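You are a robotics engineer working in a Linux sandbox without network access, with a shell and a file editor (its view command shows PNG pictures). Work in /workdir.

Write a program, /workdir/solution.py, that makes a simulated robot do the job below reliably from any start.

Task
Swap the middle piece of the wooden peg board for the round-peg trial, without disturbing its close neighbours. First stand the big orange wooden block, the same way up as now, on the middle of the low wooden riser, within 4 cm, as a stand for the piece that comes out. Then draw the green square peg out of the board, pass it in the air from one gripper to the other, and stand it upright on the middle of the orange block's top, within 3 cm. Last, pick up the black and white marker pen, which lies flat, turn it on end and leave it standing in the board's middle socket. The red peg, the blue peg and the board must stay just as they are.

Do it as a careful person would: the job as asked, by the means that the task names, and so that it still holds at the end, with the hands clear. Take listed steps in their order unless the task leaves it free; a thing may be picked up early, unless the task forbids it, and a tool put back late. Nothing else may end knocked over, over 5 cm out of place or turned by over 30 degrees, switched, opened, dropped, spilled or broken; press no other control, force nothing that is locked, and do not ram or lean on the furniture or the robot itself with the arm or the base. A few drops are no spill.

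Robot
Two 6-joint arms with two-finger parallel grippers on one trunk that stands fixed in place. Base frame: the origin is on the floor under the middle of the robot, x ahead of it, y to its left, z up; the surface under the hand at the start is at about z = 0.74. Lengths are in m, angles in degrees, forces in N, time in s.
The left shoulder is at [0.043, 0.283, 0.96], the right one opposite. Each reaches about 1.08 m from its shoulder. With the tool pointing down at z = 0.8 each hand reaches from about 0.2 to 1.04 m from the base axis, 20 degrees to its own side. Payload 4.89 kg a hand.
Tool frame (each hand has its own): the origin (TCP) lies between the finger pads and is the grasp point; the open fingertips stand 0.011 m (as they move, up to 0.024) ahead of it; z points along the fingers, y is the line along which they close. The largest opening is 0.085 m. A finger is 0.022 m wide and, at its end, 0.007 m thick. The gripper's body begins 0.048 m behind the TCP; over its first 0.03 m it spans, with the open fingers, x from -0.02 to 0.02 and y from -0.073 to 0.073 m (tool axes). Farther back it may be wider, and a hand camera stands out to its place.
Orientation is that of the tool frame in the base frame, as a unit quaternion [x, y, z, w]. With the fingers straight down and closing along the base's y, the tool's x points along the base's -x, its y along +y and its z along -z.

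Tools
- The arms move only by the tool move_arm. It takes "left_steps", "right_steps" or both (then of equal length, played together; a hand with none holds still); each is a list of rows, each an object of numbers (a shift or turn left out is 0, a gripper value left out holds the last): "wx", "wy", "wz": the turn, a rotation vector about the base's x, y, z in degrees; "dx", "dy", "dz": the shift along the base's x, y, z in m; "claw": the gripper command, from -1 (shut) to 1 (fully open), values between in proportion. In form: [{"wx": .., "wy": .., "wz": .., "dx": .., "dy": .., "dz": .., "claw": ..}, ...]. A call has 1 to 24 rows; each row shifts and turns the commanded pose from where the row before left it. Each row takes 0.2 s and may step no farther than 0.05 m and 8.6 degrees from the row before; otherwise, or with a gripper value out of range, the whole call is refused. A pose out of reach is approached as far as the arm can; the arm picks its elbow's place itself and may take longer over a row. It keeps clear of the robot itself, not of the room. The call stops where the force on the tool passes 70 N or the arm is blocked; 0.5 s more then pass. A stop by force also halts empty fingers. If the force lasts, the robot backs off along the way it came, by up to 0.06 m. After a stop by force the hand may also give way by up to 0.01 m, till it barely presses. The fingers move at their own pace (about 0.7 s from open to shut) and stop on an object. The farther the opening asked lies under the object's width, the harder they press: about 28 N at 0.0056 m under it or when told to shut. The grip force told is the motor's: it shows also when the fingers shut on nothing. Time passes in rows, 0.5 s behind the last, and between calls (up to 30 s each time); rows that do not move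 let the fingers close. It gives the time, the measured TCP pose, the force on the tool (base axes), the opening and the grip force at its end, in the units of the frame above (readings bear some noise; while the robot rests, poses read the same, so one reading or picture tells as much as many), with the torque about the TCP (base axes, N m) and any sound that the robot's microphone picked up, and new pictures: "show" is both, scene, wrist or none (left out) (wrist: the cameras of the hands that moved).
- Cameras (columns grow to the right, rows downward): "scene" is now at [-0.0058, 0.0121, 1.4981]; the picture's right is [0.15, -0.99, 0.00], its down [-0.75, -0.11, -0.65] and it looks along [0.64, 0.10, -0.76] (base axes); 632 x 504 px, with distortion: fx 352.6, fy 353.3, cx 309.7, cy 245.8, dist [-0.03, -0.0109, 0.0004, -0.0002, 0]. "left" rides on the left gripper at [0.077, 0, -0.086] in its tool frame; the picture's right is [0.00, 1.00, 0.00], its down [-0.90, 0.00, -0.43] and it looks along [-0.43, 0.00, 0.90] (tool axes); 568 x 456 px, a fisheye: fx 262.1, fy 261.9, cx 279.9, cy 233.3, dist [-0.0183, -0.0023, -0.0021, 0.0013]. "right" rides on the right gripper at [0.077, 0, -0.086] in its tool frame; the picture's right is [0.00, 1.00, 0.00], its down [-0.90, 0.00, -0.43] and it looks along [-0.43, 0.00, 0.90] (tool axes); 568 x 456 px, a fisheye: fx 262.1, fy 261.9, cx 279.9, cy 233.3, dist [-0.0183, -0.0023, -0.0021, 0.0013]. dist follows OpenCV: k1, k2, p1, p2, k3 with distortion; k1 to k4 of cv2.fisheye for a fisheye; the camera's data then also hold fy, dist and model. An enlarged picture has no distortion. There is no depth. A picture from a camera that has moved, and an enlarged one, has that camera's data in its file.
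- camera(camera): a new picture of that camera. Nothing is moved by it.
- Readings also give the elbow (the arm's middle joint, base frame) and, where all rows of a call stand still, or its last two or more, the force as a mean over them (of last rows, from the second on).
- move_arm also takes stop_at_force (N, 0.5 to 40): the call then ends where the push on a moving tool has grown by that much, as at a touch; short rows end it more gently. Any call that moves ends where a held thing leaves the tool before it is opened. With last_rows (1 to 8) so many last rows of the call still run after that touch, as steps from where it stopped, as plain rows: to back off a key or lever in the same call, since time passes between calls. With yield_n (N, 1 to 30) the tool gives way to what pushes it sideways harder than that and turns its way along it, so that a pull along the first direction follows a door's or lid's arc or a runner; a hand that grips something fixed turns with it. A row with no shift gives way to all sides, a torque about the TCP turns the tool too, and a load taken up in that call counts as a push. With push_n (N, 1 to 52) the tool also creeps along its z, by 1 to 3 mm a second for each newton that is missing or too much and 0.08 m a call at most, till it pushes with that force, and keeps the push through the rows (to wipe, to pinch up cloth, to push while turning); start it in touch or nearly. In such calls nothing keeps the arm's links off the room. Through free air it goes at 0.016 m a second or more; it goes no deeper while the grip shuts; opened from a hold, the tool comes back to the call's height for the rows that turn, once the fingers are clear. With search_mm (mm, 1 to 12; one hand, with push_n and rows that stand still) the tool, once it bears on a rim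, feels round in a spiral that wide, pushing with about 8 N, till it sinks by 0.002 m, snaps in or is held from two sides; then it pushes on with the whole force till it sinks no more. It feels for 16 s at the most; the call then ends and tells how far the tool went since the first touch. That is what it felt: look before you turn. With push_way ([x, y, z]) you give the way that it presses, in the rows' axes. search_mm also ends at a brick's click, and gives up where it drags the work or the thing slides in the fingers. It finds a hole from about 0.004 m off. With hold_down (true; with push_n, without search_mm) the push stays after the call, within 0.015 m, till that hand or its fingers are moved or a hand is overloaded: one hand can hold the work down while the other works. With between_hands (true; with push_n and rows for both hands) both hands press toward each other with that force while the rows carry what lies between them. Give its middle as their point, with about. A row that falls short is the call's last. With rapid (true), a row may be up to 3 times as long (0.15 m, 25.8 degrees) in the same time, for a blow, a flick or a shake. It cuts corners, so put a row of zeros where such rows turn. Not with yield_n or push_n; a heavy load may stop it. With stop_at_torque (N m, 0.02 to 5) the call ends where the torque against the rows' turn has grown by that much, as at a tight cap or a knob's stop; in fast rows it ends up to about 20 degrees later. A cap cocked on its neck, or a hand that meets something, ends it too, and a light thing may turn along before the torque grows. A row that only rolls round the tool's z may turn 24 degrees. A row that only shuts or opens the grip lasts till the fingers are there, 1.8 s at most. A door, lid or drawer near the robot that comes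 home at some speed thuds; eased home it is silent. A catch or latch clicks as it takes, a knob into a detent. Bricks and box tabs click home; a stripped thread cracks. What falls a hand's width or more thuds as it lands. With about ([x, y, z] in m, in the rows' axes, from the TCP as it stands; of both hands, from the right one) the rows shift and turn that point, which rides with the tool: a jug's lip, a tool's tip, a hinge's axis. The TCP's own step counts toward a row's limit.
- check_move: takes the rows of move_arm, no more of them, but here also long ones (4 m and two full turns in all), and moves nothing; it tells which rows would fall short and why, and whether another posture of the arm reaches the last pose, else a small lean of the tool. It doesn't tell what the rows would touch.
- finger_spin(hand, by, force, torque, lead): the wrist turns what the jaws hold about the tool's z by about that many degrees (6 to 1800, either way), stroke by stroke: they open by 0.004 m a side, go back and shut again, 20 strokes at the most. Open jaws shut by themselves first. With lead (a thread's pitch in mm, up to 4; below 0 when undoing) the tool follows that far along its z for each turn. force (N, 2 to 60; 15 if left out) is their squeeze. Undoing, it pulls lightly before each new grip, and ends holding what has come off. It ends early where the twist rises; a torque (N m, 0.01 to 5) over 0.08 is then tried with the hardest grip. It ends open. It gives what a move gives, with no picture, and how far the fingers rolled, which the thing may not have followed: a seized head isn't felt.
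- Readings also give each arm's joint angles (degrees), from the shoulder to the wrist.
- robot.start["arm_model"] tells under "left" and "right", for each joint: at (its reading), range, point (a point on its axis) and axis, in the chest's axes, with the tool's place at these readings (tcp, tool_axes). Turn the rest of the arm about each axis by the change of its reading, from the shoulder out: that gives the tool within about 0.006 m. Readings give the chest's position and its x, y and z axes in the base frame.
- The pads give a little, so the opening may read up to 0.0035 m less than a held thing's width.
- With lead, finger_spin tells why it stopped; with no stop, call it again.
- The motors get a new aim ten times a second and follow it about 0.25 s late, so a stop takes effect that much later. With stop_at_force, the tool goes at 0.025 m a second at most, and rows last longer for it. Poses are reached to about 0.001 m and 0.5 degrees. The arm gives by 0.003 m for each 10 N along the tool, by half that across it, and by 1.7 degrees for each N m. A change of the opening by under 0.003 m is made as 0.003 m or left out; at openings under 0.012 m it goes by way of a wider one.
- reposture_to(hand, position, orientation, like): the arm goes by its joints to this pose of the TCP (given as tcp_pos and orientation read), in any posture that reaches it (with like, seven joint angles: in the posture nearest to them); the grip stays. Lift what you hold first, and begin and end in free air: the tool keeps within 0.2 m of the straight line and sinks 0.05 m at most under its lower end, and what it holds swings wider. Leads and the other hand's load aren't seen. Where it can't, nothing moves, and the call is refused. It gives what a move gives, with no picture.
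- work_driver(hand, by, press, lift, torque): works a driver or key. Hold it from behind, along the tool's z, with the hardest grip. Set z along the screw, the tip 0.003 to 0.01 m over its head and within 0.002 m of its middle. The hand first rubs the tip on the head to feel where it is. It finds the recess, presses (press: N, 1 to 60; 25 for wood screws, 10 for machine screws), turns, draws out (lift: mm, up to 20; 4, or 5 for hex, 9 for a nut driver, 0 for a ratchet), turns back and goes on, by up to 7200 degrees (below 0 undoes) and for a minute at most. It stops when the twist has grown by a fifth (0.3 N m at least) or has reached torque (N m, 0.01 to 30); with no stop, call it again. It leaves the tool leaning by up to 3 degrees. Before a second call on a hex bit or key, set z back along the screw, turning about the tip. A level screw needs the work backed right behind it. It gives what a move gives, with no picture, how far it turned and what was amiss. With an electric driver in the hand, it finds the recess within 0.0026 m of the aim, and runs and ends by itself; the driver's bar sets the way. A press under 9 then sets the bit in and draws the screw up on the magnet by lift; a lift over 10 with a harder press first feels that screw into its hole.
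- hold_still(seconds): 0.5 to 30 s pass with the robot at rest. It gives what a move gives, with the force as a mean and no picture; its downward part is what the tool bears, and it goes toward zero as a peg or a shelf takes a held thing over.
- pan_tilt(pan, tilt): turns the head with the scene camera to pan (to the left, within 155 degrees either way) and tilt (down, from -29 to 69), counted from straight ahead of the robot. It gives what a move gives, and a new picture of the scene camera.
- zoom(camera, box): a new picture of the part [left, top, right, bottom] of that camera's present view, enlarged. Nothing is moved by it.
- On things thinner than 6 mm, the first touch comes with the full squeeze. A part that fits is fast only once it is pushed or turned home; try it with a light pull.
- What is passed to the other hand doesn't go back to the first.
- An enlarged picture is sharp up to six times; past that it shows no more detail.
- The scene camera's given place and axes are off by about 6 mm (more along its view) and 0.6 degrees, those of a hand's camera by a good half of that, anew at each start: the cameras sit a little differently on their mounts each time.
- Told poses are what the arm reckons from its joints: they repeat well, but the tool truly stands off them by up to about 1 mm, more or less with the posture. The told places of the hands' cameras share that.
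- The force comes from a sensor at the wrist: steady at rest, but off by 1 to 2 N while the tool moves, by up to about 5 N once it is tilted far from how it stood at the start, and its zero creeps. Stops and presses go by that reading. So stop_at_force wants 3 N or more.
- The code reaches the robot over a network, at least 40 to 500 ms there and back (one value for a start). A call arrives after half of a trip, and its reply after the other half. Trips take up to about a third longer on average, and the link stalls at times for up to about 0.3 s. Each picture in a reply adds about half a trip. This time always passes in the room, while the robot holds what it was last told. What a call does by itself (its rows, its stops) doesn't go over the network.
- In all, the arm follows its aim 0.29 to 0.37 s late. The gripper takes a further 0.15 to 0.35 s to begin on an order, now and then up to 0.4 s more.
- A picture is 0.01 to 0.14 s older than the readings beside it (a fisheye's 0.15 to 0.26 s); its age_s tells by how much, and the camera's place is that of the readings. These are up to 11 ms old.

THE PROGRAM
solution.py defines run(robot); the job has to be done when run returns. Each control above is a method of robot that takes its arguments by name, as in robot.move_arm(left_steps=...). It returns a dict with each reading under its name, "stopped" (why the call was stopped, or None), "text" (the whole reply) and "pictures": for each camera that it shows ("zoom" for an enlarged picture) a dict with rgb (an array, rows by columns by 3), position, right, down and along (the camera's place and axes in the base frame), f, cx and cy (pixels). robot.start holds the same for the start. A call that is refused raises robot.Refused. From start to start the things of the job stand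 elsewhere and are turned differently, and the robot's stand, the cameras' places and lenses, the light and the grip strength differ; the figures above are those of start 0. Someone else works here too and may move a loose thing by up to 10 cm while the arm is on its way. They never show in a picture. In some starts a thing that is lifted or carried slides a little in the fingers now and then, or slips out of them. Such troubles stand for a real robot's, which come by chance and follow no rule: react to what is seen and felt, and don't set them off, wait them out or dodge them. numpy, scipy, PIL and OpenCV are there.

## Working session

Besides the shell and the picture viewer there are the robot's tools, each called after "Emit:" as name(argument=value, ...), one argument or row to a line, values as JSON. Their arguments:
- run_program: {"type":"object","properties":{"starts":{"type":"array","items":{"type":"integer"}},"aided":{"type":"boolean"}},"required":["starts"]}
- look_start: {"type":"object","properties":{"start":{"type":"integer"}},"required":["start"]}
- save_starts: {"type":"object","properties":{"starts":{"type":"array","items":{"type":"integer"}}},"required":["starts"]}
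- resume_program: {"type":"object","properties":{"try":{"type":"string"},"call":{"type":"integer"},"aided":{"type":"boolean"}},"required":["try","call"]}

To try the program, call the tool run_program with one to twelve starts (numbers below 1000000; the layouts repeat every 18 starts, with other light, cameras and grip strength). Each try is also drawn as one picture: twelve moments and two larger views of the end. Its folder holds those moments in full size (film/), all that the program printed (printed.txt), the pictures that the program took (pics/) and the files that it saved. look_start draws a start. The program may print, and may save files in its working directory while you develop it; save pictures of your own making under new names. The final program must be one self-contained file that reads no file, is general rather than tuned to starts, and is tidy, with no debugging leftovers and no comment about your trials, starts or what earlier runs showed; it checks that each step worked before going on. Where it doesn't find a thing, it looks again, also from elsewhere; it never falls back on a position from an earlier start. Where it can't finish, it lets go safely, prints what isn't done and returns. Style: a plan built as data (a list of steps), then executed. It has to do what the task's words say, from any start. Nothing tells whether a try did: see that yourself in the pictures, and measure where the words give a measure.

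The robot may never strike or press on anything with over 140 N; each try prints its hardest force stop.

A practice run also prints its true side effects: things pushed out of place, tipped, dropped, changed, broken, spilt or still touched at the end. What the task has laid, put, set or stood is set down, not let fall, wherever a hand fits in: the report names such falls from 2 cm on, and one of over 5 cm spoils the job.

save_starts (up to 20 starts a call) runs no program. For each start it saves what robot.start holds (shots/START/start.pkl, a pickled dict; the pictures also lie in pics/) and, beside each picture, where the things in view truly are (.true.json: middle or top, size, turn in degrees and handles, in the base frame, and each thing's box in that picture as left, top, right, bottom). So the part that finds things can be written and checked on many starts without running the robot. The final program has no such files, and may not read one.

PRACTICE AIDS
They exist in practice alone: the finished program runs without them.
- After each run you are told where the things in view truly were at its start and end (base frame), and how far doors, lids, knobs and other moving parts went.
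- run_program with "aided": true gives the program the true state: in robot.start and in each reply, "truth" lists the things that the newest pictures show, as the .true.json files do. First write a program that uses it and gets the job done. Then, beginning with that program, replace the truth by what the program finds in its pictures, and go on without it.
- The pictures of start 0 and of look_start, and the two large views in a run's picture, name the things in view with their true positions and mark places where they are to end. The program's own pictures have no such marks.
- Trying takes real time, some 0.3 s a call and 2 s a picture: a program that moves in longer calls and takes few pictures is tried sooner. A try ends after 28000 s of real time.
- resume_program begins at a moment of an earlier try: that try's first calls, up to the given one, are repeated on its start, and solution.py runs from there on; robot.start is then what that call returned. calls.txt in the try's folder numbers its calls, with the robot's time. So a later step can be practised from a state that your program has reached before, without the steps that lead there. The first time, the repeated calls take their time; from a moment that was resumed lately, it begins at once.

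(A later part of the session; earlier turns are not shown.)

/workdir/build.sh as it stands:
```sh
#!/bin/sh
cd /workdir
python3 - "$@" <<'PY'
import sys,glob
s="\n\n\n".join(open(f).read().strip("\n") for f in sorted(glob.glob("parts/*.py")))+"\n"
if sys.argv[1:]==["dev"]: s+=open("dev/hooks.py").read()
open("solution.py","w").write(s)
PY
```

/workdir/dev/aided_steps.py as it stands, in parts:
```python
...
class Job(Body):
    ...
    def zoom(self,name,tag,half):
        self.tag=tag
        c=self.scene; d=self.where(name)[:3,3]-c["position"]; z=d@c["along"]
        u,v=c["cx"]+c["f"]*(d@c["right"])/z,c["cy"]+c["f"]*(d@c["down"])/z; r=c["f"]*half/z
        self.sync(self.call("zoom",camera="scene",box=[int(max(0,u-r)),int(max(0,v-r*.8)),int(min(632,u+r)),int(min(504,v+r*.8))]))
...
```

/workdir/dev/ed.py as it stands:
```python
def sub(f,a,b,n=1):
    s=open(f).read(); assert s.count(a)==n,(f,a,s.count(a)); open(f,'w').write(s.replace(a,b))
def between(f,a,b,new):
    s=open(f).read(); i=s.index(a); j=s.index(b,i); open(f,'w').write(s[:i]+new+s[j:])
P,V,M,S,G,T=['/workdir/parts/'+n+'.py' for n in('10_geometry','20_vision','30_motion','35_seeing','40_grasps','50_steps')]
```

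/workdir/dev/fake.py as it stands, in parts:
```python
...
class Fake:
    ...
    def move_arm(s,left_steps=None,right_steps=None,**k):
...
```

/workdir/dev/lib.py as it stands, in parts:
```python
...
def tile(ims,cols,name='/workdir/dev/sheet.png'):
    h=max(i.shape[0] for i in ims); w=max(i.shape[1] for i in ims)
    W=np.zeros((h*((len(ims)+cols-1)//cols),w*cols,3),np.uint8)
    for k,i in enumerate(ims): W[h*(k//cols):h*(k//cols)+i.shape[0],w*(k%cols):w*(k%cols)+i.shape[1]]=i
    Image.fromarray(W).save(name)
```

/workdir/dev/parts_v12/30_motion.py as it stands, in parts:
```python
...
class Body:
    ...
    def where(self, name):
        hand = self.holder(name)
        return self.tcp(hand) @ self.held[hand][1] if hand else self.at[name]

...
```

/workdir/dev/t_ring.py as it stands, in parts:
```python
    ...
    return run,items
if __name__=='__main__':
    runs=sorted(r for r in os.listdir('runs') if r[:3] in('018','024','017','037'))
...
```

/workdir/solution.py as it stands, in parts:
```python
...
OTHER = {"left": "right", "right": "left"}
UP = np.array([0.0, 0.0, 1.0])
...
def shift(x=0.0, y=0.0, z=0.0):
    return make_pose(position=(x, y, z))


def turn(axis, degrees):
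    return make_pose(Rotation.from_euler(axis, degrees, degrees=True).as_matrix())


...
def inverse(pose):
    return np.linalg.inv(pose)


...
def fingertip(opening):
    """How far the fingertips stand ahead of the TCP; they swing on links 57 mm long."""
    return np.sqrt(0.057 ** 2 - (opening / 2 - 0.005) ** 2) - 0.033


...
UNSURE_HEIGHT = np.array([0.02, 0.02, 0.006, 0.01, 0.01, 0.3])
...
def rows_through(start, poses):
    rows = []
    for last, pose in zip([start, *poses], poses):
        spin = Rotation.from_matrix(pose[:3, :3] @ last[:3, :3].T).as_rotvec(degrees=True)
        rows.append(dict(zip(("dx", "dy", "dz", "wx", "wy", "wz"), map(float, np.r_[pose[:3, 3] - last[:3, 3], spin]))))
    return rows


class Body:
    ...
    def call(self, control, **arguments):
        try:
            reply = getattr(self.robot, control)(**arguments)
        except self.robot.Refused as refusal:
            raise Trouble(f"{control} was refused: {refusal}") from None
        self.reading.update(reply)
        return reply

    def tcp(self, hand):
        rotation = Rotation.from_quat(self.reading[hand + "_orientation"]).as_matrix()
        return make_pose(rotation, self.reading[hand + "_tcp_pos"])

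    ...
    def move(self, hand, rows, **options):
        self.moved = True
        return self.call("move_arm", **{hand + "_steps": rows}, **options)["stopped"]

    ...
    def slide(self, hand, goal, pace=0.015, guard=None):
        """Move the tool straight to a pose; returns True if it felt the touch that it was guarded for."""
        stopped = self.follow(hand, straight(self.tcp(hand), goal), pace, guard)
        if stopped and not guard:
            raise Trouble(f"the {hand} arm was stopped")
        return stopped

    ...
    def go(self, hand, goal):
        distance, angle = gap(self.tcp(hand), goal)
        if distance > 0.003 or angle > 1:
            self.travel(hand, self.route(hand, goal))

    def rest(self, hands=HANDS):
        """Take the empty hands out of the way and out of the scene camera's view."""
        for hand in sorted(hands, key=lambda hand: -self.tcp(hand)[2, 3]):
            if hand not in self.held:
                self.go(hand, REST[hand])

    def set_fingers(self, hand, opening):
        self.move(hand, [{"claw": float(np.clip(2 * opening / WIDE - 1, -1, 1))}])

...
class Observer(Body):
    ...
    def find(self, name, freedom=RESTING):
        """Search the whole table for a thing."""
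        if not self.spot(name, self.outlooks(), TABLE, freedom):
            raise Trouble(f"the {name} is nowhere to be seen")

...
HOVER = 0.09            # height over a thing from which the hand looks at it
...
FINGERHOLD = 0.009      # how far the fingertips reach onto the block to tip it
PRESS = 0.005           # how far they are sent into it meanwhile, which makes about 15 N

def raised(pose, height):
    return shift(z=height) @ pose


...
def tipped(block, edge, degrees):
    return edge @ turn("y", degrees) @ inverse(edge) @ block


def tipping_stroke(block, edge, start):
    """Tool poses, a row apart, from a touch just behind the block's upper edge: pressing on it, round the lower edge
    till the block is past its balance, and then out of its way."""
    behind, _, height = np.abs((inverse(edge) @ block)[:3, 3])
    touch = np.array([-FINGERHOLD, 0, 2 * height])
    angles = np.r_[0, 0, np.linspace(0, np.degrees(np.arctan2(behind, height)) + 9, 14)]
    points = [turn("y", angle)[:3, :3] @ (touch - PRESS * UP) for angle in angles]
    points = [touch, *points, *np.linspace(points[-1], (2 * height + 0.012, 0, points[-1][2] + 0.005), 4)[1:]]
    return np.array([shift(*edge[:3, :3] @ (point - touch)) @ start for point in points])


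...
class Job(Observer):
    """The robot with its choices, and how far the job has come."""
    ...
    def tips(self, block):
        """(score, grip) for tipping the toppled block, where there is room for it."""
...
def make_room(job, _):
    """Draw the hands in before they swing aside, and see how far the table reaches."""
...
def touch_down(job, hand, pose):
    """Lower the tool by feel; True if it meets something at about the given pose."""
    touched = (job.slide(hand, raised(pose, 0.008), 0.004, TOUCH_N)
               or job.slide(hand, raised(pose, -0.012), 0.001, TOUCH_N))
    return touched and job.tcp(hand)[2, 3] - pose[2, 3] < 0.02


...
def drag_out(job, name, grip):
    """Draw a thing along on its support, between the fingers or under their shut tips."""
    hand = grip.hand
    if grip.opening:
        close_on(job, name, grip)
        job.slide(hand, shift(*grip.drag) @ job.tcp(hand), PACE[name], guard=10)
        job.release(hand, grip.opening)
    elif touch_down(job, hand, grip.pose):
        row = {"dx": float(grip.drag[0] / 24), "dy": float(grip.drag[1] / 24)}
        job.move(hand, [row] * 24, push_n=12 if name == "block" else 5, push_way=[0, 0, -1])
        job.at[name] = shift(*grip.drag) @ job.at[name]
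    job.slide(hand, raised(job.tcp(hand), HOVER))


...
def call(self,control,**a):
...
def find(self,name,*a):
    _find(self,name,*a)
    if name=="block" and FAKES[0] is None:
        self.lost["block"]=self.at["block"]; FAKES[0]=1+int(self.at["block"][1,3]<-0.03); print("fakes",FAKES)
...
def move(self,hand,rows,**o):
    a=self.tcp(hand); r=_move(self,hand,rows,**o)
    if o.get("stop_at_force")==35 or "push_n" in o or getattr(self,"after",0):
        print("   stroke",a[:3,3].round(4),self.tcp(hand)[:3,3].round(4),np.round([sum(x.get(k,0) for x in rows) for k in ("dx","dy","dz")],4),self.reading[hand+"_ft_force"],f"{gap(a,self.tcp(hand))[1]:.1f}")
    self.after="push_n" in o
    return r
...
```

```bash
cd /workdir && for s in 478 480 483 484; do echo == $s; grep -E 'stroke|TRUE MOVE|tell_top|^[a-zA-Z]|choose_grip' runs/039_start$s/printed.txt | grep -v 'had toppled' | cut -c1-125 | head -48; done
```

```text
== 478
fakes [2]
FAKED
 113.4 choose_grip block left [ 0.414 -0.2    0.856  2.976  0.    -0.   ] False None | lean 180 hd 27
 146.4   TRUE MOVE block [ 0.384 -0.201  0.786] -> [ 0.43  -0.199  0.767] tilt 90 pick
   stroke [ 0.4137 -0.1989  0.8561] [ 0.5279 -0.1934  0.8404] [ 0.1141  0.005  -0.0148] [-0.2, 0.9, 0.4] 0.7
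FAKED
 161.0 choose_grip block left [ 0.479 -0.198  0.818  3.013  0.    -0.   ] False None | lean 90 hd -177
 192.2   TRUE MOVE block [ 0.43  -0.199  0.767] -> [ 0.425 -0.199  0.767] tilt 90 pick
   stroke [ 0.4779 -0.1968  0.818 ] [ 0.5539 -0.1931  0.7948] [ 0.0761  0.0036 -0.0233] [-0.8, 0.2, -0.2] 0.1
 221.9 tell_top z [ 1.    0.04 -0.  ] err [ 0.9 -1.7  0.4] true tilt 90 m 0.98/0.83
 221.9 choose_grip block left [   0.377   -0.203    0.819 -177.498    0.      -0.   ] False None | lean 90 hd 3
 250.9   TRUE MOVE block [ 0.425 -0.199  0.767] -> [ 0.414 -0.196  0.767] tilt 90 pick
   stroke [ 0.3759 -0.2018  0.8179] [ 0.2997 -0.2057  0.7945] [-0.0763 -0.0033 -0.0233] [0.2, 0.2, -0.5] 0.0
 268.1 tell_top z [0.99 0.1  0.  ] err [ 1.3 -1.6 -1.1] true tilt 90 m 0.94
 268.1 choose_grip block left [   0.367   -0.202    0.817 -174.24     0.      -0.   ] False None | lean 90 hd 6
 300.6   TRUE MOVE block [ 0.414 -0.196  0.767] -> [ 0.422 -0.197  0.767] tilt 90 pick
   stroke [ 0.3653 -0.2007  0.818 ] [ 0.2892 -0.2083  0.7947] [-0.0761 -0.0075 -0.0233] [0.4, 0.0, -0.3] 0.0
 317.8 tell_top z [1.   0.08 0.  ] err [ 0.2 -1.2 -0.7] true tilt 90 m 0.96
 317.8 choose_grip block left [   0.374   -0.202    0.818 -175.263    0.      -0.   ] False None | lean 90 hd 5
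 350.3   TRUE MOVE block [ 0.422 -0.197  0.767] -> [ 0.419 -0.199  0.767] tilt 90 pick
   stroke [ 0.3737 -0.2014  0.818 ] [ 0.297  -0.2066  0.7949] [-0.0762 -0.0061 -0.0233] [0.6, 0.5, -0.6] 0.0
 367.5 tell_top z [1.   0.06 0.  ] err [ 0.1 -0.6 -0.5] true tilt 90 m 0.97
 367.5 choose_grip block left [   0.371   -0.202    0.818 -176.714    0.      -0.   ] False None | lean 90 hd 3
 400.3   TRUE MOVE block [ 0.419 -0.199  0.767] -> [ 0.415 -0.201  0.767] tilt 90 pick
   stroke [ 0.3697 -0.2008  0.8182] [ 0.2936 -0.2055  0.7945] [-0.0762 -0.0043 -0.0233] [0.0, -0.3, -0.3] 0.5
 417.4 tell_top z [1.   0.04 0.  ] err [-0.7 -0.1  0.7] true tilt 90 m 0.97
 417.4 choose_grip block left [   0.366   -0.203    0.819 -177.84     0.      -0.   ] False None | lean 90 hd 2
 449.9   TRUE MOVE block [ 0.415 -0.201  0.767] -> [ 0.411 -0.203  0.767] tilt 90 pick
   stroke [ 0.3653 -0.2022  0.8179] [ 0.2888 -0.2045  0.795 ] [-0.0764 -0.0025 -0.0233] [0.4, 0.1, -0.5] 0.1
 481.7 tell_top z [ 1. -0. -0.] err [ 0.4 -1.8  0. ] true tilt 90 m 0.96/0.84
 481.7 choose_grip block left [  0.363  -0.205   0.818 179.796   0.     -0.   ] False None | lean 90 hd -0
 510.7   TRUE MOVE block [ 0.411 -0.203  0.767] -> [ 0.408 -0.203  0.767] tilt 90 pick
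   stroke [ 0.361  -0.2023  0.8182] [ 0.2849 -0.2024  0.7948] [-0.0762 -0.     -0.0233] [0.5, 0.6, -0.4] 0.0
 541.9 tell_top z [ 1.   -0.01 -0.  ] err [ 0.8 -2.1  0.7] true tilt 90 m 0.89/0.81
 541.9 choose_grip block left [  0.36   -0.204   0.819 179.172   0.     -0.   ] False None | lean 90 hd -1
 570.8   TRUE MOVE block [ 0.408 -0.203  0.767] -> [ 0.343 -0.204  0.786] tilt 0 pick
   stroke [ 0.3592 -0.2026  0.8179] [ 0.2826 -0.2019  0.7945] [-0.0763  0.0011 -0.0233] [1.3, 0.0, -0.5] 0.4
 588.3 tell_top z [-0. -0.  1.] err [-0.5 -0.2  0.5] true tilt 0 m 0.87
 588.3 choose_grip block right [  0.342  -0.204   0.814  88.653  -0.214 -17.857] False None | lean 0 hd -148
The job is done.
== 480
fakes [1]
FAKED
 113.4 choose_grip block right [  0.395   0.248   0.856 -77.266   0.     -0.   ] False None | lean 180 hd -89
 145.8   TRUE MOVE block [0.389 0.275 0.786] -> [0.397 0.237 0.767] tilt 90 pick
   stroke [0.3957 0.2464 0.8569] [0.4215 0.1355 0.8421] [ 0.026  -0.1111 -0.0146] [0.1, 0.4, 0.6] 0.3
 160.2 tell_top z [ 0.22 -0.98  0.  ] err [-0.2  1.7  0.7] true tilt 90 m 0.91
 160.2 choose_grip block right [  0.397   0.239   0.819 -47.407   0.     -0.   ] False [-0.03863703 -0.01035276  0.        ] 
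 194.8   TRUE MOVE block [0.397 0.237 0.767] -> [0.362 0.229 0.767] tilt 90 pick
   stroke [0.3975 0.2379 0.819 ] [0.3614 0.2294 0.8188] [-0.0386 -0.0104  0.    ] [6.5, 1.6, 10.8] 0.6
   stroke [0.3614 0.2294 0.8188] [0.3589 0.2277 0.9028] [0.   0.   0.09] [0.0, 0.5, 0.3] 0.6
pick up the orange block: the right arm fell short of its path
 210.9 tell_top z [ 0.22 -0.98  0.  ] err [-0.9  1.6 -0. ] true tilt 90 m 0.93
 210.9 choose_grip block left [  0.35    0.278   0.819 102.675   0.     -0.   ] False None | lean 90 hd -77
 242.7   TRUE MOVE block [0.362 0.229 0.767] -> [0.348 0.291 0.786] tilt 0 pick
   stroke [0.35   0.2764 0.8187] [0.3323 0.351  0.7955] [-0.0171  0.0748 -0.0234] [-0.6, -0.1, -0.5] 0.4
 256.6 tell_top z [0. 0. 1.] err [-0.3  2.6 -0.3] true tilt 0 m 0.89
 256.6 choose_grip block left [  0.348   0.294   0.823  12.758  -0.064 -36.033] False None | lean 0 hd 76
The job is done.
== 483
fakes [1]
FAKED
 101.1 choose_grip block right [  0.446   0.216   0.857 -76.978   0.     -0.   ] False None | lean 180 hd 130
 120.4   TRUE MOVE block [0.439 0.244 0.786] -> [0.486 0.2   0.786] tilt 0 pick
 128.5   TRUE MOVE block [0.486 0.2   0.786] -> [0.502 0.156 0.786] tilt 0 pick
   stroke [0.4454 0.2157 0.8566] [0.4588 0.1694 0.8567] [ 0.0257 -0.1113 -0.0144] [0.7, -1.1, 1.5] 1.1
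 162.3 tell_top z [0. 0. 1.] err [ 1.4  1.  -0.5] true tilt 0 m 0.82
 162.3 choose_grip block left [   0.503    0.157    0.828 -158.802   -0.027  -43.918] False None | lean 0 hd 3
stand the block on the middle of the riser: the block slipped out of the left hand
 225.4 tell_top z [0. 0. 1.] err [-0.6  0.6  1.1] true tilt 0 m 0.82
 225.4 choose_grip block left [   0.501    0.156    0.83  -160.744   -0.01   -43.911] False None | lean 0 hd 13
stand the block on the middle of the riser: the block slipped out of the left hand
 285.3 tell_top z [-0.  0.  1.] err [0.3 0.9 1.3] true tilt 0 m 0.88
 285.3 choose_grip block left [  0.526   0.104   0.83   65.94   -0.125 -43.988] False None | lean 0 hd 161
pick up the orange block: the block slid in the fingers
 329.4 tell_top z [-0.  0.  1.] err [-0.  -0.1  0.7] true tilt 0 m 0.84
 329.4 choose_grip block left [  0.525   0.103   0.829  65.677  -0.156 -44.085] False None | lean 0 hd 127
stand the block on the middle of the riser: the block slipped out of the left hand
 376.3 tell_top z [-0.  0.  1.] err [1.1 1.2 0.2] true tilt 0 m 0.87
 376.3 choose_grip block left [   0.537    0.09     0.829 -113.283    0.122  -44.012] False None | lean 0 hd 162
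stand the block on the middle of the riser: the block slipped out of the left hand
 476.2 tell_top z [ 0. -0.  1.] err [-0.1 -0.  -0.1] true tilt 0 m 0.90
 476.2 choose_grip block left [  0.975   0.048   0.901 -55.155   0.037  43.905] False None | lean 0 hd -77
The job is done.
== 484
fakes [1]
FAKED
  97.1 choose_grip block left [  0.396   0.026   0.857 -77.277   0.     -0.   ] False None | lean 180 hd 132
 125.2   TRUE MOVE block [0.389 0.054 0.786] -> [0.399 0.009 0.767] tilt 90 pick
   stroke [0.3957 0.0246 0.8569] [ 0.4206 -0.0872  0.8422] [ 0.0251 -0.1113 -0.0145] [-0.6, 1.0, 0.7] 0.1
 137.5 tell_top z [ 0.21 -0.98 -0.  ] err [0.2 0.7 0.6] true tilt 90 m 0.81
 137.5 choose_grip block right [  0.389   0.057   0.819 101.991   0.     -0.   ] False None | lean 90 hd -78
 165.1   TRUE MOVE block [0.399 0.009 0.767] -> [0.398 0.013 0.767] tilt 90 pick
   stroke [0.3886 0.0566 0.819 ] [0.3724 0.1319 0.7958] [-0.0158  0.0749 -0.0235] [0.6, -0.2, -0.3] 0.4
 177.4 tell_top z [ 0.2  -0.98 -0.  ] err [0.3 0.1 0.6] true tilt 90 m 0.88
 177.4 choose_grip block right [  0.389   0.061   0.819 101.251   0.     -0.   ] False None | lean 90 hd -79
 202.7   TRUE MOVE block [0.398 0.013 0.767] -> [0.396 0.022 0.767] tilt 90 pick
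   stroke [0.3887 0.06   0.819 ] [0.3736 0.1349 0.7956] [-0.0149  0.0751 -0.0235] [0.2, 0.0, 0.0] 0.4
 215.0 tell_top z [ 0.18 -0.98 -0.  ] err [-0.   0.6 -0.1] true tilt 90 m 0.85
 215.0 choose_grip block right [  0.387   0.07    0.819 100.246   0.     -0.   ] False None | lean 90 hd -80
 240.7   TRUE MOVE block [0.396 0.022 0.767] -> [0.391 0.027 0.767] tilt 90 pick
   stroke [0.3866 0.0694 0.8188] [0.3726 0.1446 0.7952] [-0.0136  0.0754 -0.0236] [0.3, 0.2, 0.2] 0.1
 253.0 tell_top z [ 0.09 -1.    0.  ] err [-0.3 -0.1  0.7] true tilt 90 m 0.88
 253.0 choose_grip block left [ 0.386  0.075  0.819 95.071  0.    -0.   ] False None | lean 90 hd -85
 278.2   TRUE MOVE block [0.391 0.027 0.767] -> [0.394 0.03  0.767] tilt 90 pick
   stroke [0.3864 0.0747 0.819 ] [0.3798 0.1509 0.7958] [-0.0066  0.0762 -0.0234] [-0.4, 0.0, 0.7] 0.2
 289.9 tell_top z [ 0.14 -0.99 -0.  ] err [-0.2  0.7  1. ] true tilt 90 m 0.90
 289.9 choose_grip block left [ 0.387  0.079  0.82  98.139  0.    -0.   ] False None | lean 90 hd -82
 315.2   TRUE MOVE block [0.394 0.03  0.767] -> [0.385 0.095 0.786] tilt 0 pick
   stroke [0.3874 0.0776 0.8188] [0.3763 0.1532 0.7952] [-0.0107  0.0757 -0.0234] [0.4, -0.5, 1.2] 0.1
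 327.3 tell_top z [0. 0. 1.] err [0.  0.2 0.6] true tilt 0 m 1.00
 327.3 choose_grip block right [  0.385   0.095   0.815   7.743  -0.016 -18.064] False None | lean 0 hd 22
The job is done.
```

```bash
cd /workdir && cat > dev/t_tip.py <<'EOF'
import numpy as np, itertools
# vectorised 2-D model: block w x h, pivot at origin, fingertip corner on springs
def sim(paths,w,h,mt,mf,dx,dz,m=0.3):
    N=len(mt); I=m*(w*w+h*h)/12; dt=1e-4; kc=3e4; 
    p=np.stack([-w/2+dx,np.full(N,h/2)],1); th=np.zeros(N); v=np.zeros((N,2)); om=np.zeros(N)
    f=paths[:,0].copy(); f[:,1]+=dz; fv=np.zeros((N,2)); M=0.5; K=np.array([6667,3333.])
    C=np.array([[1,-1],[-1,-1],[1,1]])*[w/2,h/2]; st=np.zeros((3,N)); sf=np.zeros(N); T=paths.shape[1]-1; per=int(0.25/dt); peak=np.zeros(N); top=np.zeros(N)
    for i in range((T+3)*per):
        k=min(i//per,T-1); a=min(i/per-k,1); aim=paths[:,k]*(1-a)+paths[:,k+1]*a; aim=aim+np.stack([0*dz,dz],1)
        c,s=np.cos(th),np.sin(th); ex=np.stack([c,-s],1); ez=np.stack([s,c],1)
        F=np.zeros((N,2)); F[:,1]=-m*9.81; tq=np.zeros(N)
        for j in range(3):
            r=C[j,0]*ex+C[j,1]*ez; vv=v+om[:,None]*np.stack([r[:,1],-r[:,0]],1); pen=-(p[:,1]+r[:,1])
            n=np.where(pen>0,np.maximum(kc*pen-40*vv[:,1],0),0); st[j]=np.clip(st[j]-kc*vv[:,0]*dt,-mt*n,mt*n); t=np.clip(st[j]-20*vv[:,0],-mt*n,mt*n)
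            F[:,0]+=t; F[:,1]+=n; tq+=r[:,1]*t-r[:,0]*n
        r=f-p; u=(r*ex).sum(1); pen=h/2-(r*ez).sum(1); vv=fv-v-om[:,None]*np.stack([r[:,1],-r[:,0]],1)
        n=np.where((pen>0)&(pen<.004)&(u<w/2-.001),np.maximum(kc*pen-40*(vv*ez).sum(1),0),0); vt=(vv*ex).sum(1)
        sf=np.clip(sf+kc*vt*dt,-mf*n,mf*n); t=np.clip(sf+20*vt,-mf*n,mf*n); G=t[:,None]*ex-n[:,None]*ez
        F+=G; tq+=r[:,1]*G[:,0]-r[:,0]*G[:,1]
        fv+=(K*(aim-f)-80*fv-G)/M*dt; f+=fv*dt; v+=F/m*dt; om+=tq/I*dt; p+=v*dt; th+=om*dt; peak=np.maximum(peak,np.linalg.norm(K*(aim-f),axis=1)); top=np.maximum(top,th)
    return np.degrees(th),peak,np.degrees(top),p[:,0]
def path(w,h,hold,p0,rate,extra):
    ang=np.r_[0,0,np.linspace(0,np.degrees(np.arctan2(w,h))+extra,14)]; out=[(-hold,h)]
    for a in ang:
        c,s=np.cos(np.radians(a)),np.sin(np.radians(a)); z=h-p0-rate*a; out.append((-hold*c+z*s,hold*s+z*c))
    return np.array([*out,*np.linspace(out[-1],(h+.012,out[-1][1]+.005),4)[1:]])
if __name__=='__main__':
  for w,h in ((.093,.055),(.055,.093),(.093,.135)):
    designs=[(.009,.002,8e-5,9),(.009,.005,0,9),(.009,.004,8e-5,9),(.009,.004,1.2e-4,9),(.009,.004,1.2e-4,5),(.009,.004,1.6e-4,5),(.009,.004,2e-4,3),(.007,.004,1.2e-4,5),(.012,.004,1.2e-4,5),(.009,.005,1.2e-4,5)]
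    cond=list(itertools.product((.35,.5,.7,1.),(.6,.9,1.2),(-.002,0,.002),(0,.001)))
    A=np.array(cond*len(designs)).T; P=np.repeat([path(w,h,*d) for d in designs],len(cond),0)
    th,peak,top,x=sim(P,w,h,*A); print(w,h)
    for k,d in enumerate(designs):
        s=slice(k*len(cond),(k+1)*len(cond)); ok=(np.abs(th[s]-90)<15).reshape(4,3,-1)
        print(d,'ok %.2f'%ok.mean(),'by mt',ok.mean((1,2)).round(2),'by mf',ok.mean((0,2)).round(2),'peak',peak[s].reshape(4,-1).max(1).round(),'x',(np.percentile(x[s][ok.ravel()],[0,100])*1000).round() if ok.any() else '')
EOF
time python3 dev/t_tip.py
```

```text
0.093 0.055
(0.009, 0.002, 8e-05, 9) ok 0.75 by mt [0.83 0.72 0.72 0.72] by mf [0.5  0.75 1.  ] peak [61. 43. 26. 32.] x [-14.  22.]
(0.009, 0.005, 0, 9) ok 1.00 by mt [1. 1. 1. 1.] by mf [1. 1. 1.] peak [18. 20. 22. 24.] x [19. 25.]
(0.009, 0.004, 8e-05, 9) ok 1.00 by mt [1. 1. 1. 1.] by mf [1. 1. 1.] peak [45. 28. 32. 39.] x [-4. 19.]
(0.009, 0.004, 0.00012, 9) ok 1.00 by mt [1. 1. 1. 1.] by mf [1. 1. 1.] peak [45. 33. 40. 49.] x [-5. 17.]
(0.009, 0.004, 0.00012, 5) ok 1.00 by mt [1. 1. 1. 1.] by mf [1. 1. 1.] peak [44. 33. 40. 47.] x [-5. 24.]
(0.009, 0.004, 0.00016, 5) ok 1.00 by mt [1. 1. 1. 1.] by mf [1. 1. 1.] peak [44. 39. 48. 54.] x [-8. 22.]
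(0.009, 0.004, 0.0002, 3) ok 1.00 by mt [1. 1. 1. 1.] by mf [1. 1. 1.] peak [46. 46. 56. 60.] x [-12.  23.]
(0.007, 0.004, 0.00012, 5) ok 1.00 by mt [1. 1. 1. 1.] by mf [1. 1. 1.] peak [28. 33. 39. 47.] x [13. 20.]
(0.012, 0.004, 0.00012, 5) ok 0.96 by mt [0.83 1.   1.   1.  ] by mf [0.96 0.96 0.96] peak [67. 34. 41. 45.] x [-5. 29.]
(0.009, 0.005, 0.00012, 5) ok 1.00 by mt [1. 1. 1. 1.] by mf [1. 1. 1.] peak [31. 36. 43. 50.] x [ 6. 23.]
0.055 0.093
(0.009, 0.002, 8e-05, 9) ok 1.00 by mt [1. 1. 1. 1.] by mf [1. 1. 1.] peak [16. 19. 19. 19.] x [24. 48.]
(0.009, 0.005, 0, 9) ok 1.00 by mt [1. 1. 1. 1.] by mf [1. 1. 1.] peak [17. 19. 19. 19.] x [23. 48.]
(0.009, 0.004, 8e-05, 9) ok 1.00 by mt [1. 1. 1. 1.] by mf [1. 1. 1.] peak [21. 25. 25. 25.] x [20. 49.]
(0.009, 0.004, 0.00012, 9) ok 1.00 by mt [1. 1. 1. 1.] by mf [1. 1. 1.] peak [24. 29. 30. 30.] x [18. 49.]
(0.009, 0.004, 0.00012, 5) ok 1.00 by mt [1. 1. 1. 1.] by mf [1. 1. 1.] peak [24. 28. 28. 28.] x [18. 49.]
(0.009, 0.004, 0.00016, 5) ok 1.00 by mt [1. 1. 1. 1.] by mf [1. 1. 1.] peak [28. 32. 32. 32.] x [16. 49.]
(0.009, 0.004, 0.0002, 3) ok 1.00 by mt [1. 1. 1. 1.] by mf [1. 1. 1.] peak [31. 34. 34. 34.] x [11. 49.]
(0.007, 0.004, 0.00012, 5) ok 1.00 by mt [1. 1. 1. 1.] by mf [1. 1. 1.] peak [24. 28. 28. 28.] x [19. 49.]
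(0.012, 0.004, 0.00012, 5) ok 1.00 by mt [1. 1. 1. 1.] by mf [1. 1. 1.] peak [25. 27. 27. 27.] x [18. 49.]
(0.009, 0.005, 0.00012, 5) ok 1.00 by mt [1. 1. 1. 1.] by mf [1. 1. 1.] peak [27. 31. 31. 31.] x [16. 49.]
0.093 0.135
(0.009, 0.002, 8e-05, 9) ok 1.00 by mt [1. 1. 1. 1.] by mf [1. 1. 1.] peak [15. 18. 22. 22.] x [42. 70.]
(0.009, 0.005, 0, 9) ok 1.00 by mt [1. 1. 1. 1.] by mf [1. 1. 1.] peak [17. 18. 20. 20.] x [42. 70.]
(0.009, 0.004, 8e-05, 9) ok 1.00 by mt [1. 1. 1. 1.] by mf [1. 1. 1.] peak [21. 24. 28. 28.] x [40. 70.]
(0.009, 0.004, 0.00012, 9) ok 1.00 by mt [1. 1. 1. 1.] by mf [1. 1. 1.] peak [24. 28. 34. 34.] x [38. 70.]
(0.009, 0.004, 0.00012, 5) ok 1.00 by mt [1. 1. 1. 1.] by mf [1. 1. 1.] peak [24. 28. 31. 31.] x [38. 70.]
(0.009, 0.004, 0.00016, 5) ok 1.00 by mt [1. 1. 1. 1.] by mf [1. 1. 1.] peak [27. 32. 36. 36.] x [36. 70.]
(0.009, 0.004, 0.0002, 3) ok 1.00 by mt [1. 1. 1. 1.] by mf [1. 1. 1.] peak [30. 36. 38. 38.] x [34. 70.]
(0.007, 0.004, 0.00012, 5) ok 1.00 by mt [1. 1. 1. 1.] by mf [1. 1. 1.] peak [23. 28. 31. 31.] x [38. 70.]
(0.012, 0.004, 0.00012, 5) ok 1.00 by mt [1. 1. 1. 1.] by mf [1. 1. 1.] peak [24. 28. 30. 30.] x [37. 70.]
(0.009, 0.005, 0.00012, 5) ok 1.00 by mt [1. 1. 1. 1.] by mf [1. 1. 1.] peak [26. 31. 34. 34.] x [35. 70.]
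real	0m51.368s
user	0m51.394s
sys	0m0.032s
```

```bash
cd /workdir && grep -nE ' (24[5-9]|25[0-2])\.[0-9] s' runs/039_start478/calls.txt; cat > dev/x_rows.txt <<'EOF'

def run(robot):
    job=Job(robot); hand="left"; start=job.tcp(hand)
    print(start[:3,3])
    edge=shift(0,0,-.055-fingertip(0))@shift(*start[:3,3])@turn("z",-177.5)@shift(FINGERHOLD-.011)
    block=edge@shift(-.0465,0,.0275)
    stroke=tipping_stroke(block,edge,start)
    for k,row in enumerate(rows_through(stroke[0],stroke[1:])):
        r=robot.move_arm(left_steps=[row,{},{}],show="scene"); t=[t for t in r["truth"] if t["name"]=="wooden block"]
        print(k,((np.array(r["left_tcp_pos"])-start[:3,3])*1000).round(1),((stroke[k+1]-start)[:3,3]*1000).round(1),r["left_ft_force"],r["left_moment"],r["left_gripper_width"],[(x["centre"],x["tilt"]) for x in t])
        if k in (2,6,9,12): robot.zoom(camera="scene",box=[380,230,560,380])
    print("."*10+"\n"*3000)
EOF
./build.sh && cat dev/x_rows.txt >> solution.py
```

```text
121:121 245.8 s hold_still
122:122 250.9 s move_arm
```

Emit:
resume_program(
  try="039_start478",
  call=121,
  aided=true,
)

```text
start 478: the program ran to its end; ended at 279 s after 23 calls; force stops 0; side effects: block tipped; picture: runs/040_start478/film.png
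truly, at the start (base frame, m): wooden block middle [0.384, -0.201, 0.786], turned -87.0 degrees; wooden riser top [0.946, -0.247, 0.813], turned -90.0 degrees; green square peg middle [0.63, -0.109, 0.794], turned -90.0 degrees; marker pen middle [0.348, 0.295, 0.749], turned 70.0 degrees; middle peg socket top [0.63, -0.109, 0.752], turned -90.0 degrees; red square peg middle [0.63, -0.039, 0.794], turned -90.0 degrees; blue square peg middle [0.63, -0.179, 0.794], turned -90.0 degrees; peg board middle [0.63, -0.109, 0.761], turned -90.0 degrees
truly, at the end (base frame, m): wooden block middle [0.418, -0.202, 0.767], turned -90.0 degrees; wooden riser top [0.946, -0.247, 0.813], turned -90.0 degrees; green square peg middle [0.63, -0.109, 0.794], turned -90.0 degrees; marker pen middle [0.348, 0.295, 0.749], turned 70.0 degrees; middle peg socket top [0.63, -0.109, 0.752], turned -90.0 degrees; red square peg middle [0.63, -0.039, 0.794], turned -90.0 degrees; blue square peg middle [0.63, -0.179, 0.794], turned -90.0 degrees; peg board middle [0.63, -0.109, 0.761], turned -90.0 degrees
```

```bash
cd /workdir && grep -v '^\s*$' runs/040_start478/printed.txt | cut -c1-170; ls runs/040_start478/pics | grep zoom.png; python3 - <<'EOF'
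exec(open('/workdir/dev/lib.py').read())
tile([np.array(Image.open(f).convert('RGB').resize((420,350))) for f in sorted(glob.glob('runs/040_start478/pics/*zoom.png'))],4)
EOF
```

```text
[ 0.3758 -0.2018  0.8179]
0 [0. 0. 0.] [ 0.  0. -5.] [-2.0, 3.2, 10.9] [0.02, 0.0, 0.03] 0.0 [([0.425, -0.199, 0.767], 90)]
1 [ 0.  -0.1  0. ] [ 0.  0. -5.] [-1.9, 3.3, 10.8] [0.01, 0.02, 0.02] 0.0 [([0.425, -0.199, 0.767], 90)]
2 [ 0.  -0.1  0. ] [ 0.  0. -5.] [-1.9, 2.9, 11.1] [0.06, 0.01, 0.05] 0.0 [([0.425, -0.199, 0.767], 90)]
3 [-2.1 -0.1  0.3] [-4.6 -0.2 -4.4] [3.9, 0.8, 7.7] [0.04, -0.17, 0.03] 0.0 [([0.424, -0.199, 0.769], 88)]
4 [-7.5 -0.4  0.5] [-9.3 -0.4 -4.2] [3.4, 2.2, 9.2] [0.11, -0.08, 0.02] 0.0 [([0.421, -0.199, 0.773], 82)]
5 [-12.   -0.6   0.2] [-13.9  -0.6  -4.4] [2.6, 2.7, 10.8] [0.03, -0.04, 0.07] 0.0 [([0.418, -0.2, 0.777], 78)]
6 [-17.5  -1.   -0.1] [-18.5  -0.8  -5.1] [1.5, 1.3, 10.4] [0.03, 0.01, 0.04] 0.0 [([0.414, -0.2, 0.78], 72)]
7 [-22.2  -1.1  -1.3] [-23.1  -1.   -6.2] [-0.3, 1.7, 11.6] [0.01, -0.02, 0.05] 0.0 [([0.411, -0.2, 0.783], 67)]
8 [-27.9  -1.2  -2.7] [-27.5  -1.2  -7.7] [-1.8, 1.1, 10.4] [0.04, -0.03, 0.05] 0.0 [([0.406, -0.2, 0.787], 61)]
9 [-32.9  -1.6  -5. ] [-31.7  -1.4  -9.6] [-3.6, 2.6, 10.9] [0.1, 0.03, 0.08] 0.0 [([0.401, -0.2, 0.789], 55)]
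10 [-37.5  -2.3  -8. ] [-35.8  -1.6 -11.9] [-4.5, 2.7, 9.1] [0.0, 0.04, 0.06] 0.0 [([0.396, -0.201, 0.791], 49)]
11 [-39.9  -1.5 -13.8] [-39.6  -1.7 -14.5] [-1.4, 0.8, 2.5] [0.06, -0.01, 0.02] 0.0 [([0.393, -0.202, 0.793], 40)]
12 [-42.9  -1.9 -17.8] [-43.2  -1.9 -17.5] [0.1, 0.0, -0.1] [0.01, 0.01, 0.02] 0.0 [([0.418, -0.202, 0.767], 90)]
13 [-46.9  -1.8 -21. ] [-46.5  -2.  -20.8] [0.2, 0.5, 0.3] [-0.05, 0.03, 0.03] 0.0 [([0.418, -0.202, 0.767], 90)]
14 [-49.8  -2.5 -24. ] [-49.5  -2.2 -24.4] [0.3, 0.8, -0.3] [-0.1, 0.03, 0.02] 0.0 [([0.418, -0.202, 0.767], 90)]
15 [-51.9  -1.9 -27.9] [-52.1  -2.3 -28.2] [0.2, -0.1, 0.3] [0.03, 0.02, 0.02] 0.0 [([0.418, -0.202, 0.767], 90)]
16 [-60.2  -2.2 -26.8] [-60.1  -2.6 -26.6] [0.4, -0.1, -0.1] [0.02, 0.06, 0.0] 0.0 [([0.418, -0.202, 0.767], 90)]
17 [-67.5  -2.5 -24.6] [-68.   -3.  -24.9] [0.9, -0.4, -0.5] [0.07, 0.13, 0.01] 0.0 [([0.418, -0.202, 0.767], 90)]
18 [-75.7  -2.9 -22.9] [-75.9  -3.3 -23.2] [-0.1, 0.2, -0.4] [-0.01, -0.02, -0.01] 0.0 [([0.418, -0.202, 0.767], 90)]
..........
155_zoom.png
160_zoom.png
164_zoom.png
168_zoom.png
```

```bash
cd /workdir && cat > /tmp/e3.py <<'EOF'
exec(open('dev/ed.py').read())
sub(G,'''    till the block is past its balance, and then out of its way."""''','''    till the block is past its balance, closing in as that edge begins to slide, and then out of its way."""''')
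sub(G,'''    points = [turn("y", angle)[:3, :3] @ (touch - PRESS * UP) for angle in angles]''','''    points = [turn("y", angle)[:3, :3] @ (touch - (PRESS + 0.0003 * max(angle - 32, 0)) * UP) for angle in angles]''')
sub(G,'about 15 N','about 11 N')
sub(T,'''        job.at[name] = shift(*grip.drag) @ job.at[name]
''','''        job.move(hand, [{"dz": 0.01}])
        job.at[name] = shift(*grip.drag) @ job.at[name]
''')
EOF
python3 /tmp/e3.py && ./build.sh && cat dev/x_rows.txt >> solution.py && sed -i 's/if k in (2,6,9,12): robot.zoom.*/pass/' solution.py
```

```text
(no output)
```

Emit:
resume_program(
  try="039_start478",
  call=121,
  aided=true,
)

```text
start 478: the program ran to its end; ended at 277 s after 19 calls; force stops 0; side effects: block tipped; picture: runs/041_start478/film.png
truly, at the start (base frame, m): wooden block middle [0.384, -0.201, 0.786], turned -87.0 degrees; wooden riser top [0.946, -0.247, 0.813], turned -90.0 degrees; green square peg middle [0.63, -0.109, 0.794], turned -90.0 degrees; marker pen middle [0.348, 0.295, 0.749], turned 70.0 degrees; middle peg socket top [0.63, -0.109, 0.752], turned -90.0 degrees; red square peg middle [0.63, -0.039, 0.794], turned -90.0 degrees; blue square peg middle [0.63, -0.179, 0.794], turned -90.0 degrees; peg board middle [0.63, -0.109, 0.761], turned -90.0 degrees
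truly, at the end (base frame, m): wooden block middle [0.423, -0.194, 0.767], turned -82.0 degrees; wooden riser top [0.946, -0.247, 0.813], turned -90.0 degrees; green square peg middle [0.63, -0.109, 0.794], turned -90.0 degrees; marker pen middle [0.348, 0.295, 0.749], turned 70.0 degrees; middle peg socket top [0.63, -0.109, 0.752], turned -90.0 degrees; red square peg middle [0.63, -0.039, 0.794], turned -90.0 degrees; blue square peg middle [0.63, -0.179, 0.794], turned -90.0 degrees; peg board middle [0.63, -0.109, 0.761], turned -90.0 degrees
```

```bash
cd /workdir && grep -v '^\s*$' runs/041_start478/printed.txt | cut -c1-170 | tail -n +8
```

```text
6 [-17.3  -1.    0. ] [-18.5  -0.8  -5.1] [1.1, 2.2, 9.6] [0.03, -0.07, 0.05] 0.0 [([0.414, -0.2, 0.78], 72)]
7 [-22.1  -1.1  -1.2] [-23.1  -1.   -6.2] [-0.9, 3.0, 11.7] [0.05, -0.11, 0.08] 0.0 [([0.411, -0.2, 0.783], 67)]
8 [-27.8  -1.2  -2.7] [-27.5  -1.2  -7.7] [-1.5, 1.3, 10.4] [0.04, 0.02, 0.05] 0.0 [([0.406, -0.2, 0.787], 61)]
9 [-32.1  -1.6  -4.6] [-30.9  -1.3 -10.7] [-4.9, 4.6, 14.6] [0.02, 0.04, 0.09] 0.0 [([0.402, -0.2, 0.789], 56)]
10 [-33.7  -1.9 -14.2] [-33.8  -1.5 -14.1] [-0.1, 0.0, 0.1] [0.0, -0.02, 0.01] 0.0 [([0.423, -0.194, 0.767], 90)]
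11 [-35.9  -1.1 -17.1] [-36.3  -1.6 -17.6] [-0.3, -0.1, -0.1] [0.02, -0.04, 0.01] 0.0 [([0.423, -0.194, 0.767], 90)]
12 [-37.8  -1.4 -21.2] [-38.3  -1.7 -21.2] [0.9, 0.6, 0.3] [-0.07, 0.11, 0.01] 0.0 [([0.423, -0.194, 0.767], 90)]
13 [-39.8  -1.9 -25.3] [-39.9  -1.7 -24.9] [0.4, 0.0, -0.1] [0.01, 0.05, 0.03] 0.0 [([0.423, -0.194, 0.767], 90)]
14 [-40.9  -2.2 -28.5] [-41.2  -1.8 -28.6] [0.3, 0.3, -0.3] [-0.04, 0.04, 0.02] 0.0 [([0.423, -0.194, 0.767], 90)]
15 [-42.   -1.4 -32.4] [-42.   -1.8 -32.2] [0.0, 0.4, -0.1] [-0.05, 0.0, 0.02] 0.0 [([0.423, -0.194, 0.767], 90)]
16 [-53.3  -2.1 -30.3] [-53.3  -2.3 -30.6] [0.7, 0.3, 0.0] [-0.03, 0.09, 0.0] 0.0 [([0.423, -0.194, 0.767], 90)]
17 [-64.6  -2.9 -28.5] [-64.6  -2.8 -28.9] [0.2, 0.2, 0.0] [-0.02, 0.02, 0.01] 0.0 [([0.423, -0.194, 0.767], 90)]
18 [-76.   -3.5 -26.9] [-75.9  -3.3 -27.2] [0.5, -0.1, -0.3] [0.02, 0.06, -0.01] 0.0 [([0.423, -0.194, 0.767], 90)]
..........
```

```bash
cd /workdir && cat > dev/t_tip.py <<'EOF'
import numpy as np, itertools, sys
# vectorised 2-D model: block w x h, pivot at origin, fingertip corner on springs
def sim(paths,w,h,mt,mf,dx,dz,M,zeta,tau,m=0.3):
    """paths: aims every 0.05 s"""
    N=len(mt); I=m*(w*w+h*h)/12; dt=2.5e-4; kc=3e4
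    p=np.stack([-w/2+dx,np.full(N,h/2)],1); th=np.zeros(N); v=np.zeros((N,2)); om=np.zeros(N)
    off=np.stack([0*dz,dz],1); f=paths[:,0]+off; fv=np.zeros((N,2)); K=np.array([3000,2200.]); D=2*zeta[:,None]*np.sqrt(K*M[:,None]); aim=f.copy()
    C=np.array([[1,-1],[-1,-1],[1,1],[-1,1]])*[w/2,h/2]; st=np.zeros((4,N)); sf=np.zeros(N); T=paths.shape[1]-1; per=int(0.05/dt); peak=np.zeros(N); top=np.zeros(N)
    for i in range((T+20)*per):
        k=min(i//per,T-1); a=min(i/per-k,1); av=(paths[:,k]*(1-a)+paths[:,k+1]*a+off-aim)/tau[:,None]; aim+=av*dt
        c,s=np.cos(th),np.sin(th); ex=np.stack([c,-s],1); ez=np.stack([s,c],1)
        F=np.zeros((N,2)); F[:,1]=-m*9.81; tq=np.zeros(N)
        for j in range(4):
            r=C[j,0]*ex+C[j,1]*ez; vx=v[:,0]+om*r[:,1]; vz=v[:,1]-om*r[:,0]; pen=-(p[:,1]+r[:,1])
            n=np.where(pen>0,np.maximum(kc*pen-60*vz,0),0); st[j]=np.clip(st[j]-kc*vx*dt,-mt*n,mt*n); t=np.clip(st[j]-20*vx,-mt*n,mt*n)
            F[:,0]+=t; F[:,1]+=n; tq+=r[:,1]*t-r[:,0]*n
        r=f-p; u=(r*ex).sum(1); pen=h/2-(r*ez).sum(1); vv=fv-v-om[:,None]*np.stack([r[:,1],-r[:,0]],1)
        n=np.where((pen>0)&(pen<.004)&(u<w/2-.001),np.maximum(kc*pen-60*(vv*ez).sum(1),0),0); vt=(vv*ex).sum(1)
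        sf=np.clip(sf+kc*vt*dt,-mf*n,mf*n); t=np.clip(sf+20*vt,-mf*n,mf*n); G=t[:,None]*ex-n[:,None]*ez
        F+=G; tq+=r[:,1]*G[:,0]-r[:,0]*G[:,1]
        fv+=(K*(aim-f)+D*(av-fv)-G)/M[:,None]*dt; f+=fv*dt; v+=F/m*dt; om+=tq/I*dt; p+=v*dt; th+=om*dt; peak=np.maximum(peak,np.linalg.norm(K*(aim-f),axis=1)); top=np.maximum(top,th)
    return np.degrees(th),peak,np.degrees(top),p[:,0]
def path(w,h,hold,p0,fall,knee,rate,extra,rows,L=110):
    ang=np.r_[0,0,np.linspace(0,np.degrees(np.arctan2(w,h))+extra,rows+1)]; out=[(-hold,h)]
    for a in ang:
        c,s=np.cos(np.radians(a)),np.sin(np.radians(a)); z=h-(p0-fall*min(a,knee)+rate*max(a-knee,0))/1000; out.append((-hold*c+z*s,hold*s+z*c))
    P=np.array([*out,*np.linspace(out[-1],(h+.012,out[-1][1]+.005),4)[1:]]); t=np.arange(L)/4
    return np.stack([np.interp(t,np.arange(len(P)),P[:,j]) for j in (0,1)],1)
def trial(w,h,designs,n=60):
    R=np.random.default_rng(0); lo=np.array([.3,.7,-.002,0,1,.2,.08]); hi=np.array([.55,1.2,.002,.001,8,1,.22]); cond=R.uniform(lo,hi,(n,7))
    L=4*(max(d[-1] for d in designs)+7); A=np.tile(cond,(len(designs),1)).T; P=np.repeat([path(w,h,*d,L=L) for d in designs],n,0)
    th,peak,top,x=sim(P,w,h,*A); ok=(np.abs(th-90)<15).reshape(-1,n); over=(th>105).reshape(-1,n)
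    return [(o.mean(),d,v.mean(),pk.max()) for o,d,v,pk in zip(ok,designs,over,peak.reshape(-1,n))]
if __name__=='__main__':
    for r in trial(.093,.055,[(.009,2,0,0,.08,9,12),(.009,5,0,0,0,9,13),(.009,5,0,32,.3,9,13),(.009,5,0,32,.3,9,6),(.009,5,0,32,.3,9,4),(.009,5,0,0,0,9,4),(.009,5,.07,40,.3,9,13),(.009,5,.07,40,.3,9,5)]): print('ok %.2f'%r[0],r[1],'over %.2f peak %.0f'%r[2:])
EOF
time python3 dev/t_tip.py
```

```text
ok 0.72 (0.009, 2, 0, 0, 0.08, 9, 12) over 0.00 peak 49
ok 1.00 (0.009, 5, 0, 0, 0, 9, 13) over 0.00 peak 46
ok 1.00 (0.009, 5, 0, 32, 0.3, 9, 13) over 0.00 peak 58
ok 1.00 (0.009, 5, 0, 32, 0.3, 9, 6) over 0.00 peak 54
ok 1.00 (0.009, 5, 0, 32, 0.3, 9, 4) over 0.00 peak 52
ok 1.00 (0.009, 5, 0, 0, 0, 9, 4) over 0.00 peak 41
ok 1.00 (0.009, 5, 0.07, 40, 0.3, 9, 13) over 0.00 peak 54
ok 1.00 (0.009, 5, 0.07, 40, 0.3, 9, 5) over 0.00 peak 50
real	0m5.178s
user	0m5.227s
sys	0m0.032s
```

```bash
cd /workdir && cat > dev/x_tips.txt <<'EOF'

import time
DESIGNS={ # press, fall, knee, rate, extra, rows before the knee, rows after
 "A":(5,0,32,.3,9,6,7),"C":(5,0,32,.3,9,3,3),"D":(5,0,32,.3,9,2,2),"E":(5,.07,40,.35,9,8,5),"F":(5,.07,40,.4,9,4,2),"G":(5,.07,36,.4,9,7,2),"H":(5,0,20,.3,9,1,2)}
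def stroke_of(block,edge,start,d):
    p0,fall,knee,rate,extra,n1,n2=d
    behind,_,height=np.abs((inverse(edge)@block)[:3,3]); touch=np.array([-FINGERHOLD,0,2*height]); end=np.degrees(np.arctan2(behind,height))+extra; k=min(knee,end-5)
    angles=np.r_[0,np.linspace(0,k,n1+1),np.linspace(k,end,n2+1)[1:]]
    points=[turn("y",a)[:3,:3]@(touch-(p0-fall*min(a,knee)+rate*max(a-knee,0))/1000*UP) for a in angles]
    points=[touch,*points,*np.linspace(points[-1],(2*height+.012,0,points[-1][2]+.005),4)[1:]]
    return np.array([shift(*edge[:3,:3]@(p-touch))@start for p in points])
def run(robot):
    t0=time.time(); job=Job(robot); make_room(job,None); T={}
    def look(r):
        T.update({t["name"]:t for t in r["truth"] if "centre" in t})
        t=T["wooden block"]; job.at["block"]=shift(*t["centre"])@turn("z",t["yaw"])@turn("x",90 if 45<t["tilt"]<135 else 180); return t
    look(job.call("pan_tilt",pan=10,tilt=50))
    for n in ("board","riser"): job.find(n,UNSURE_HEIGHT)
    R=np.random.default_rng(int(abs(job.at["block"][1,3])*1e4)); names=list(DESIGNS); k=int(R.integers(9)); home=job.at["block"][:3,3].copy(); hand=None
    for i in range(TIPS):
        if time.time()-t0>420: break
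        B=shift(*R.normal(size=2)*.0008)@job.at["block"]; lying=B[2,3]<.775; opts=[]
        for P in ([B,B@turn("x",180)] if lying else [B]):
            for s,g in job.tips(P): opts.append((s-200*np.linalg.norm(tipped(P,P@g.edge,90)[:3,3]-home)+10*(g.hand==hand),P,g))
        if not opts: print("no tips"); break
        _,P,g=max(opts,key=lambda o:o[0]); hand=g.hand; job.rest([OTHER[hand]]); job.set_fingers(hand,0); job.go(hand,raised(g.pose,.04))
        if not touch_down(job,hand,g.pose): print("no touch"); break
        name=names[k%len(names)]; k+=lying
        st=stroke_of(P,P@g.edge,job.tcp(hand),DESIGNS[name]); job.move(hand,rows_through(st[0],st[1:])); job.slide(hand,raised(job.tcp(hand),HOVER),.03)
        before=T["wooden block"]; t=look(job.call("camera",camera=hand))
        print("RES","lying" if lying else "standing",name,hand,"ok" if abs(abs(t["tilt"]-before["tilt"])-90)<5 else "FAIL",round(np.linalg.norm(np.subtract(t["centre"],before["centre"])[:2])*1000),round(t["yaw"]-before["yaw"]))
    print("."*10+"\n"*3000)
TIPS=44
EOF
./build.sh && cat dev/x_tips.txt >> solution.py
```

```text
(no output)
```

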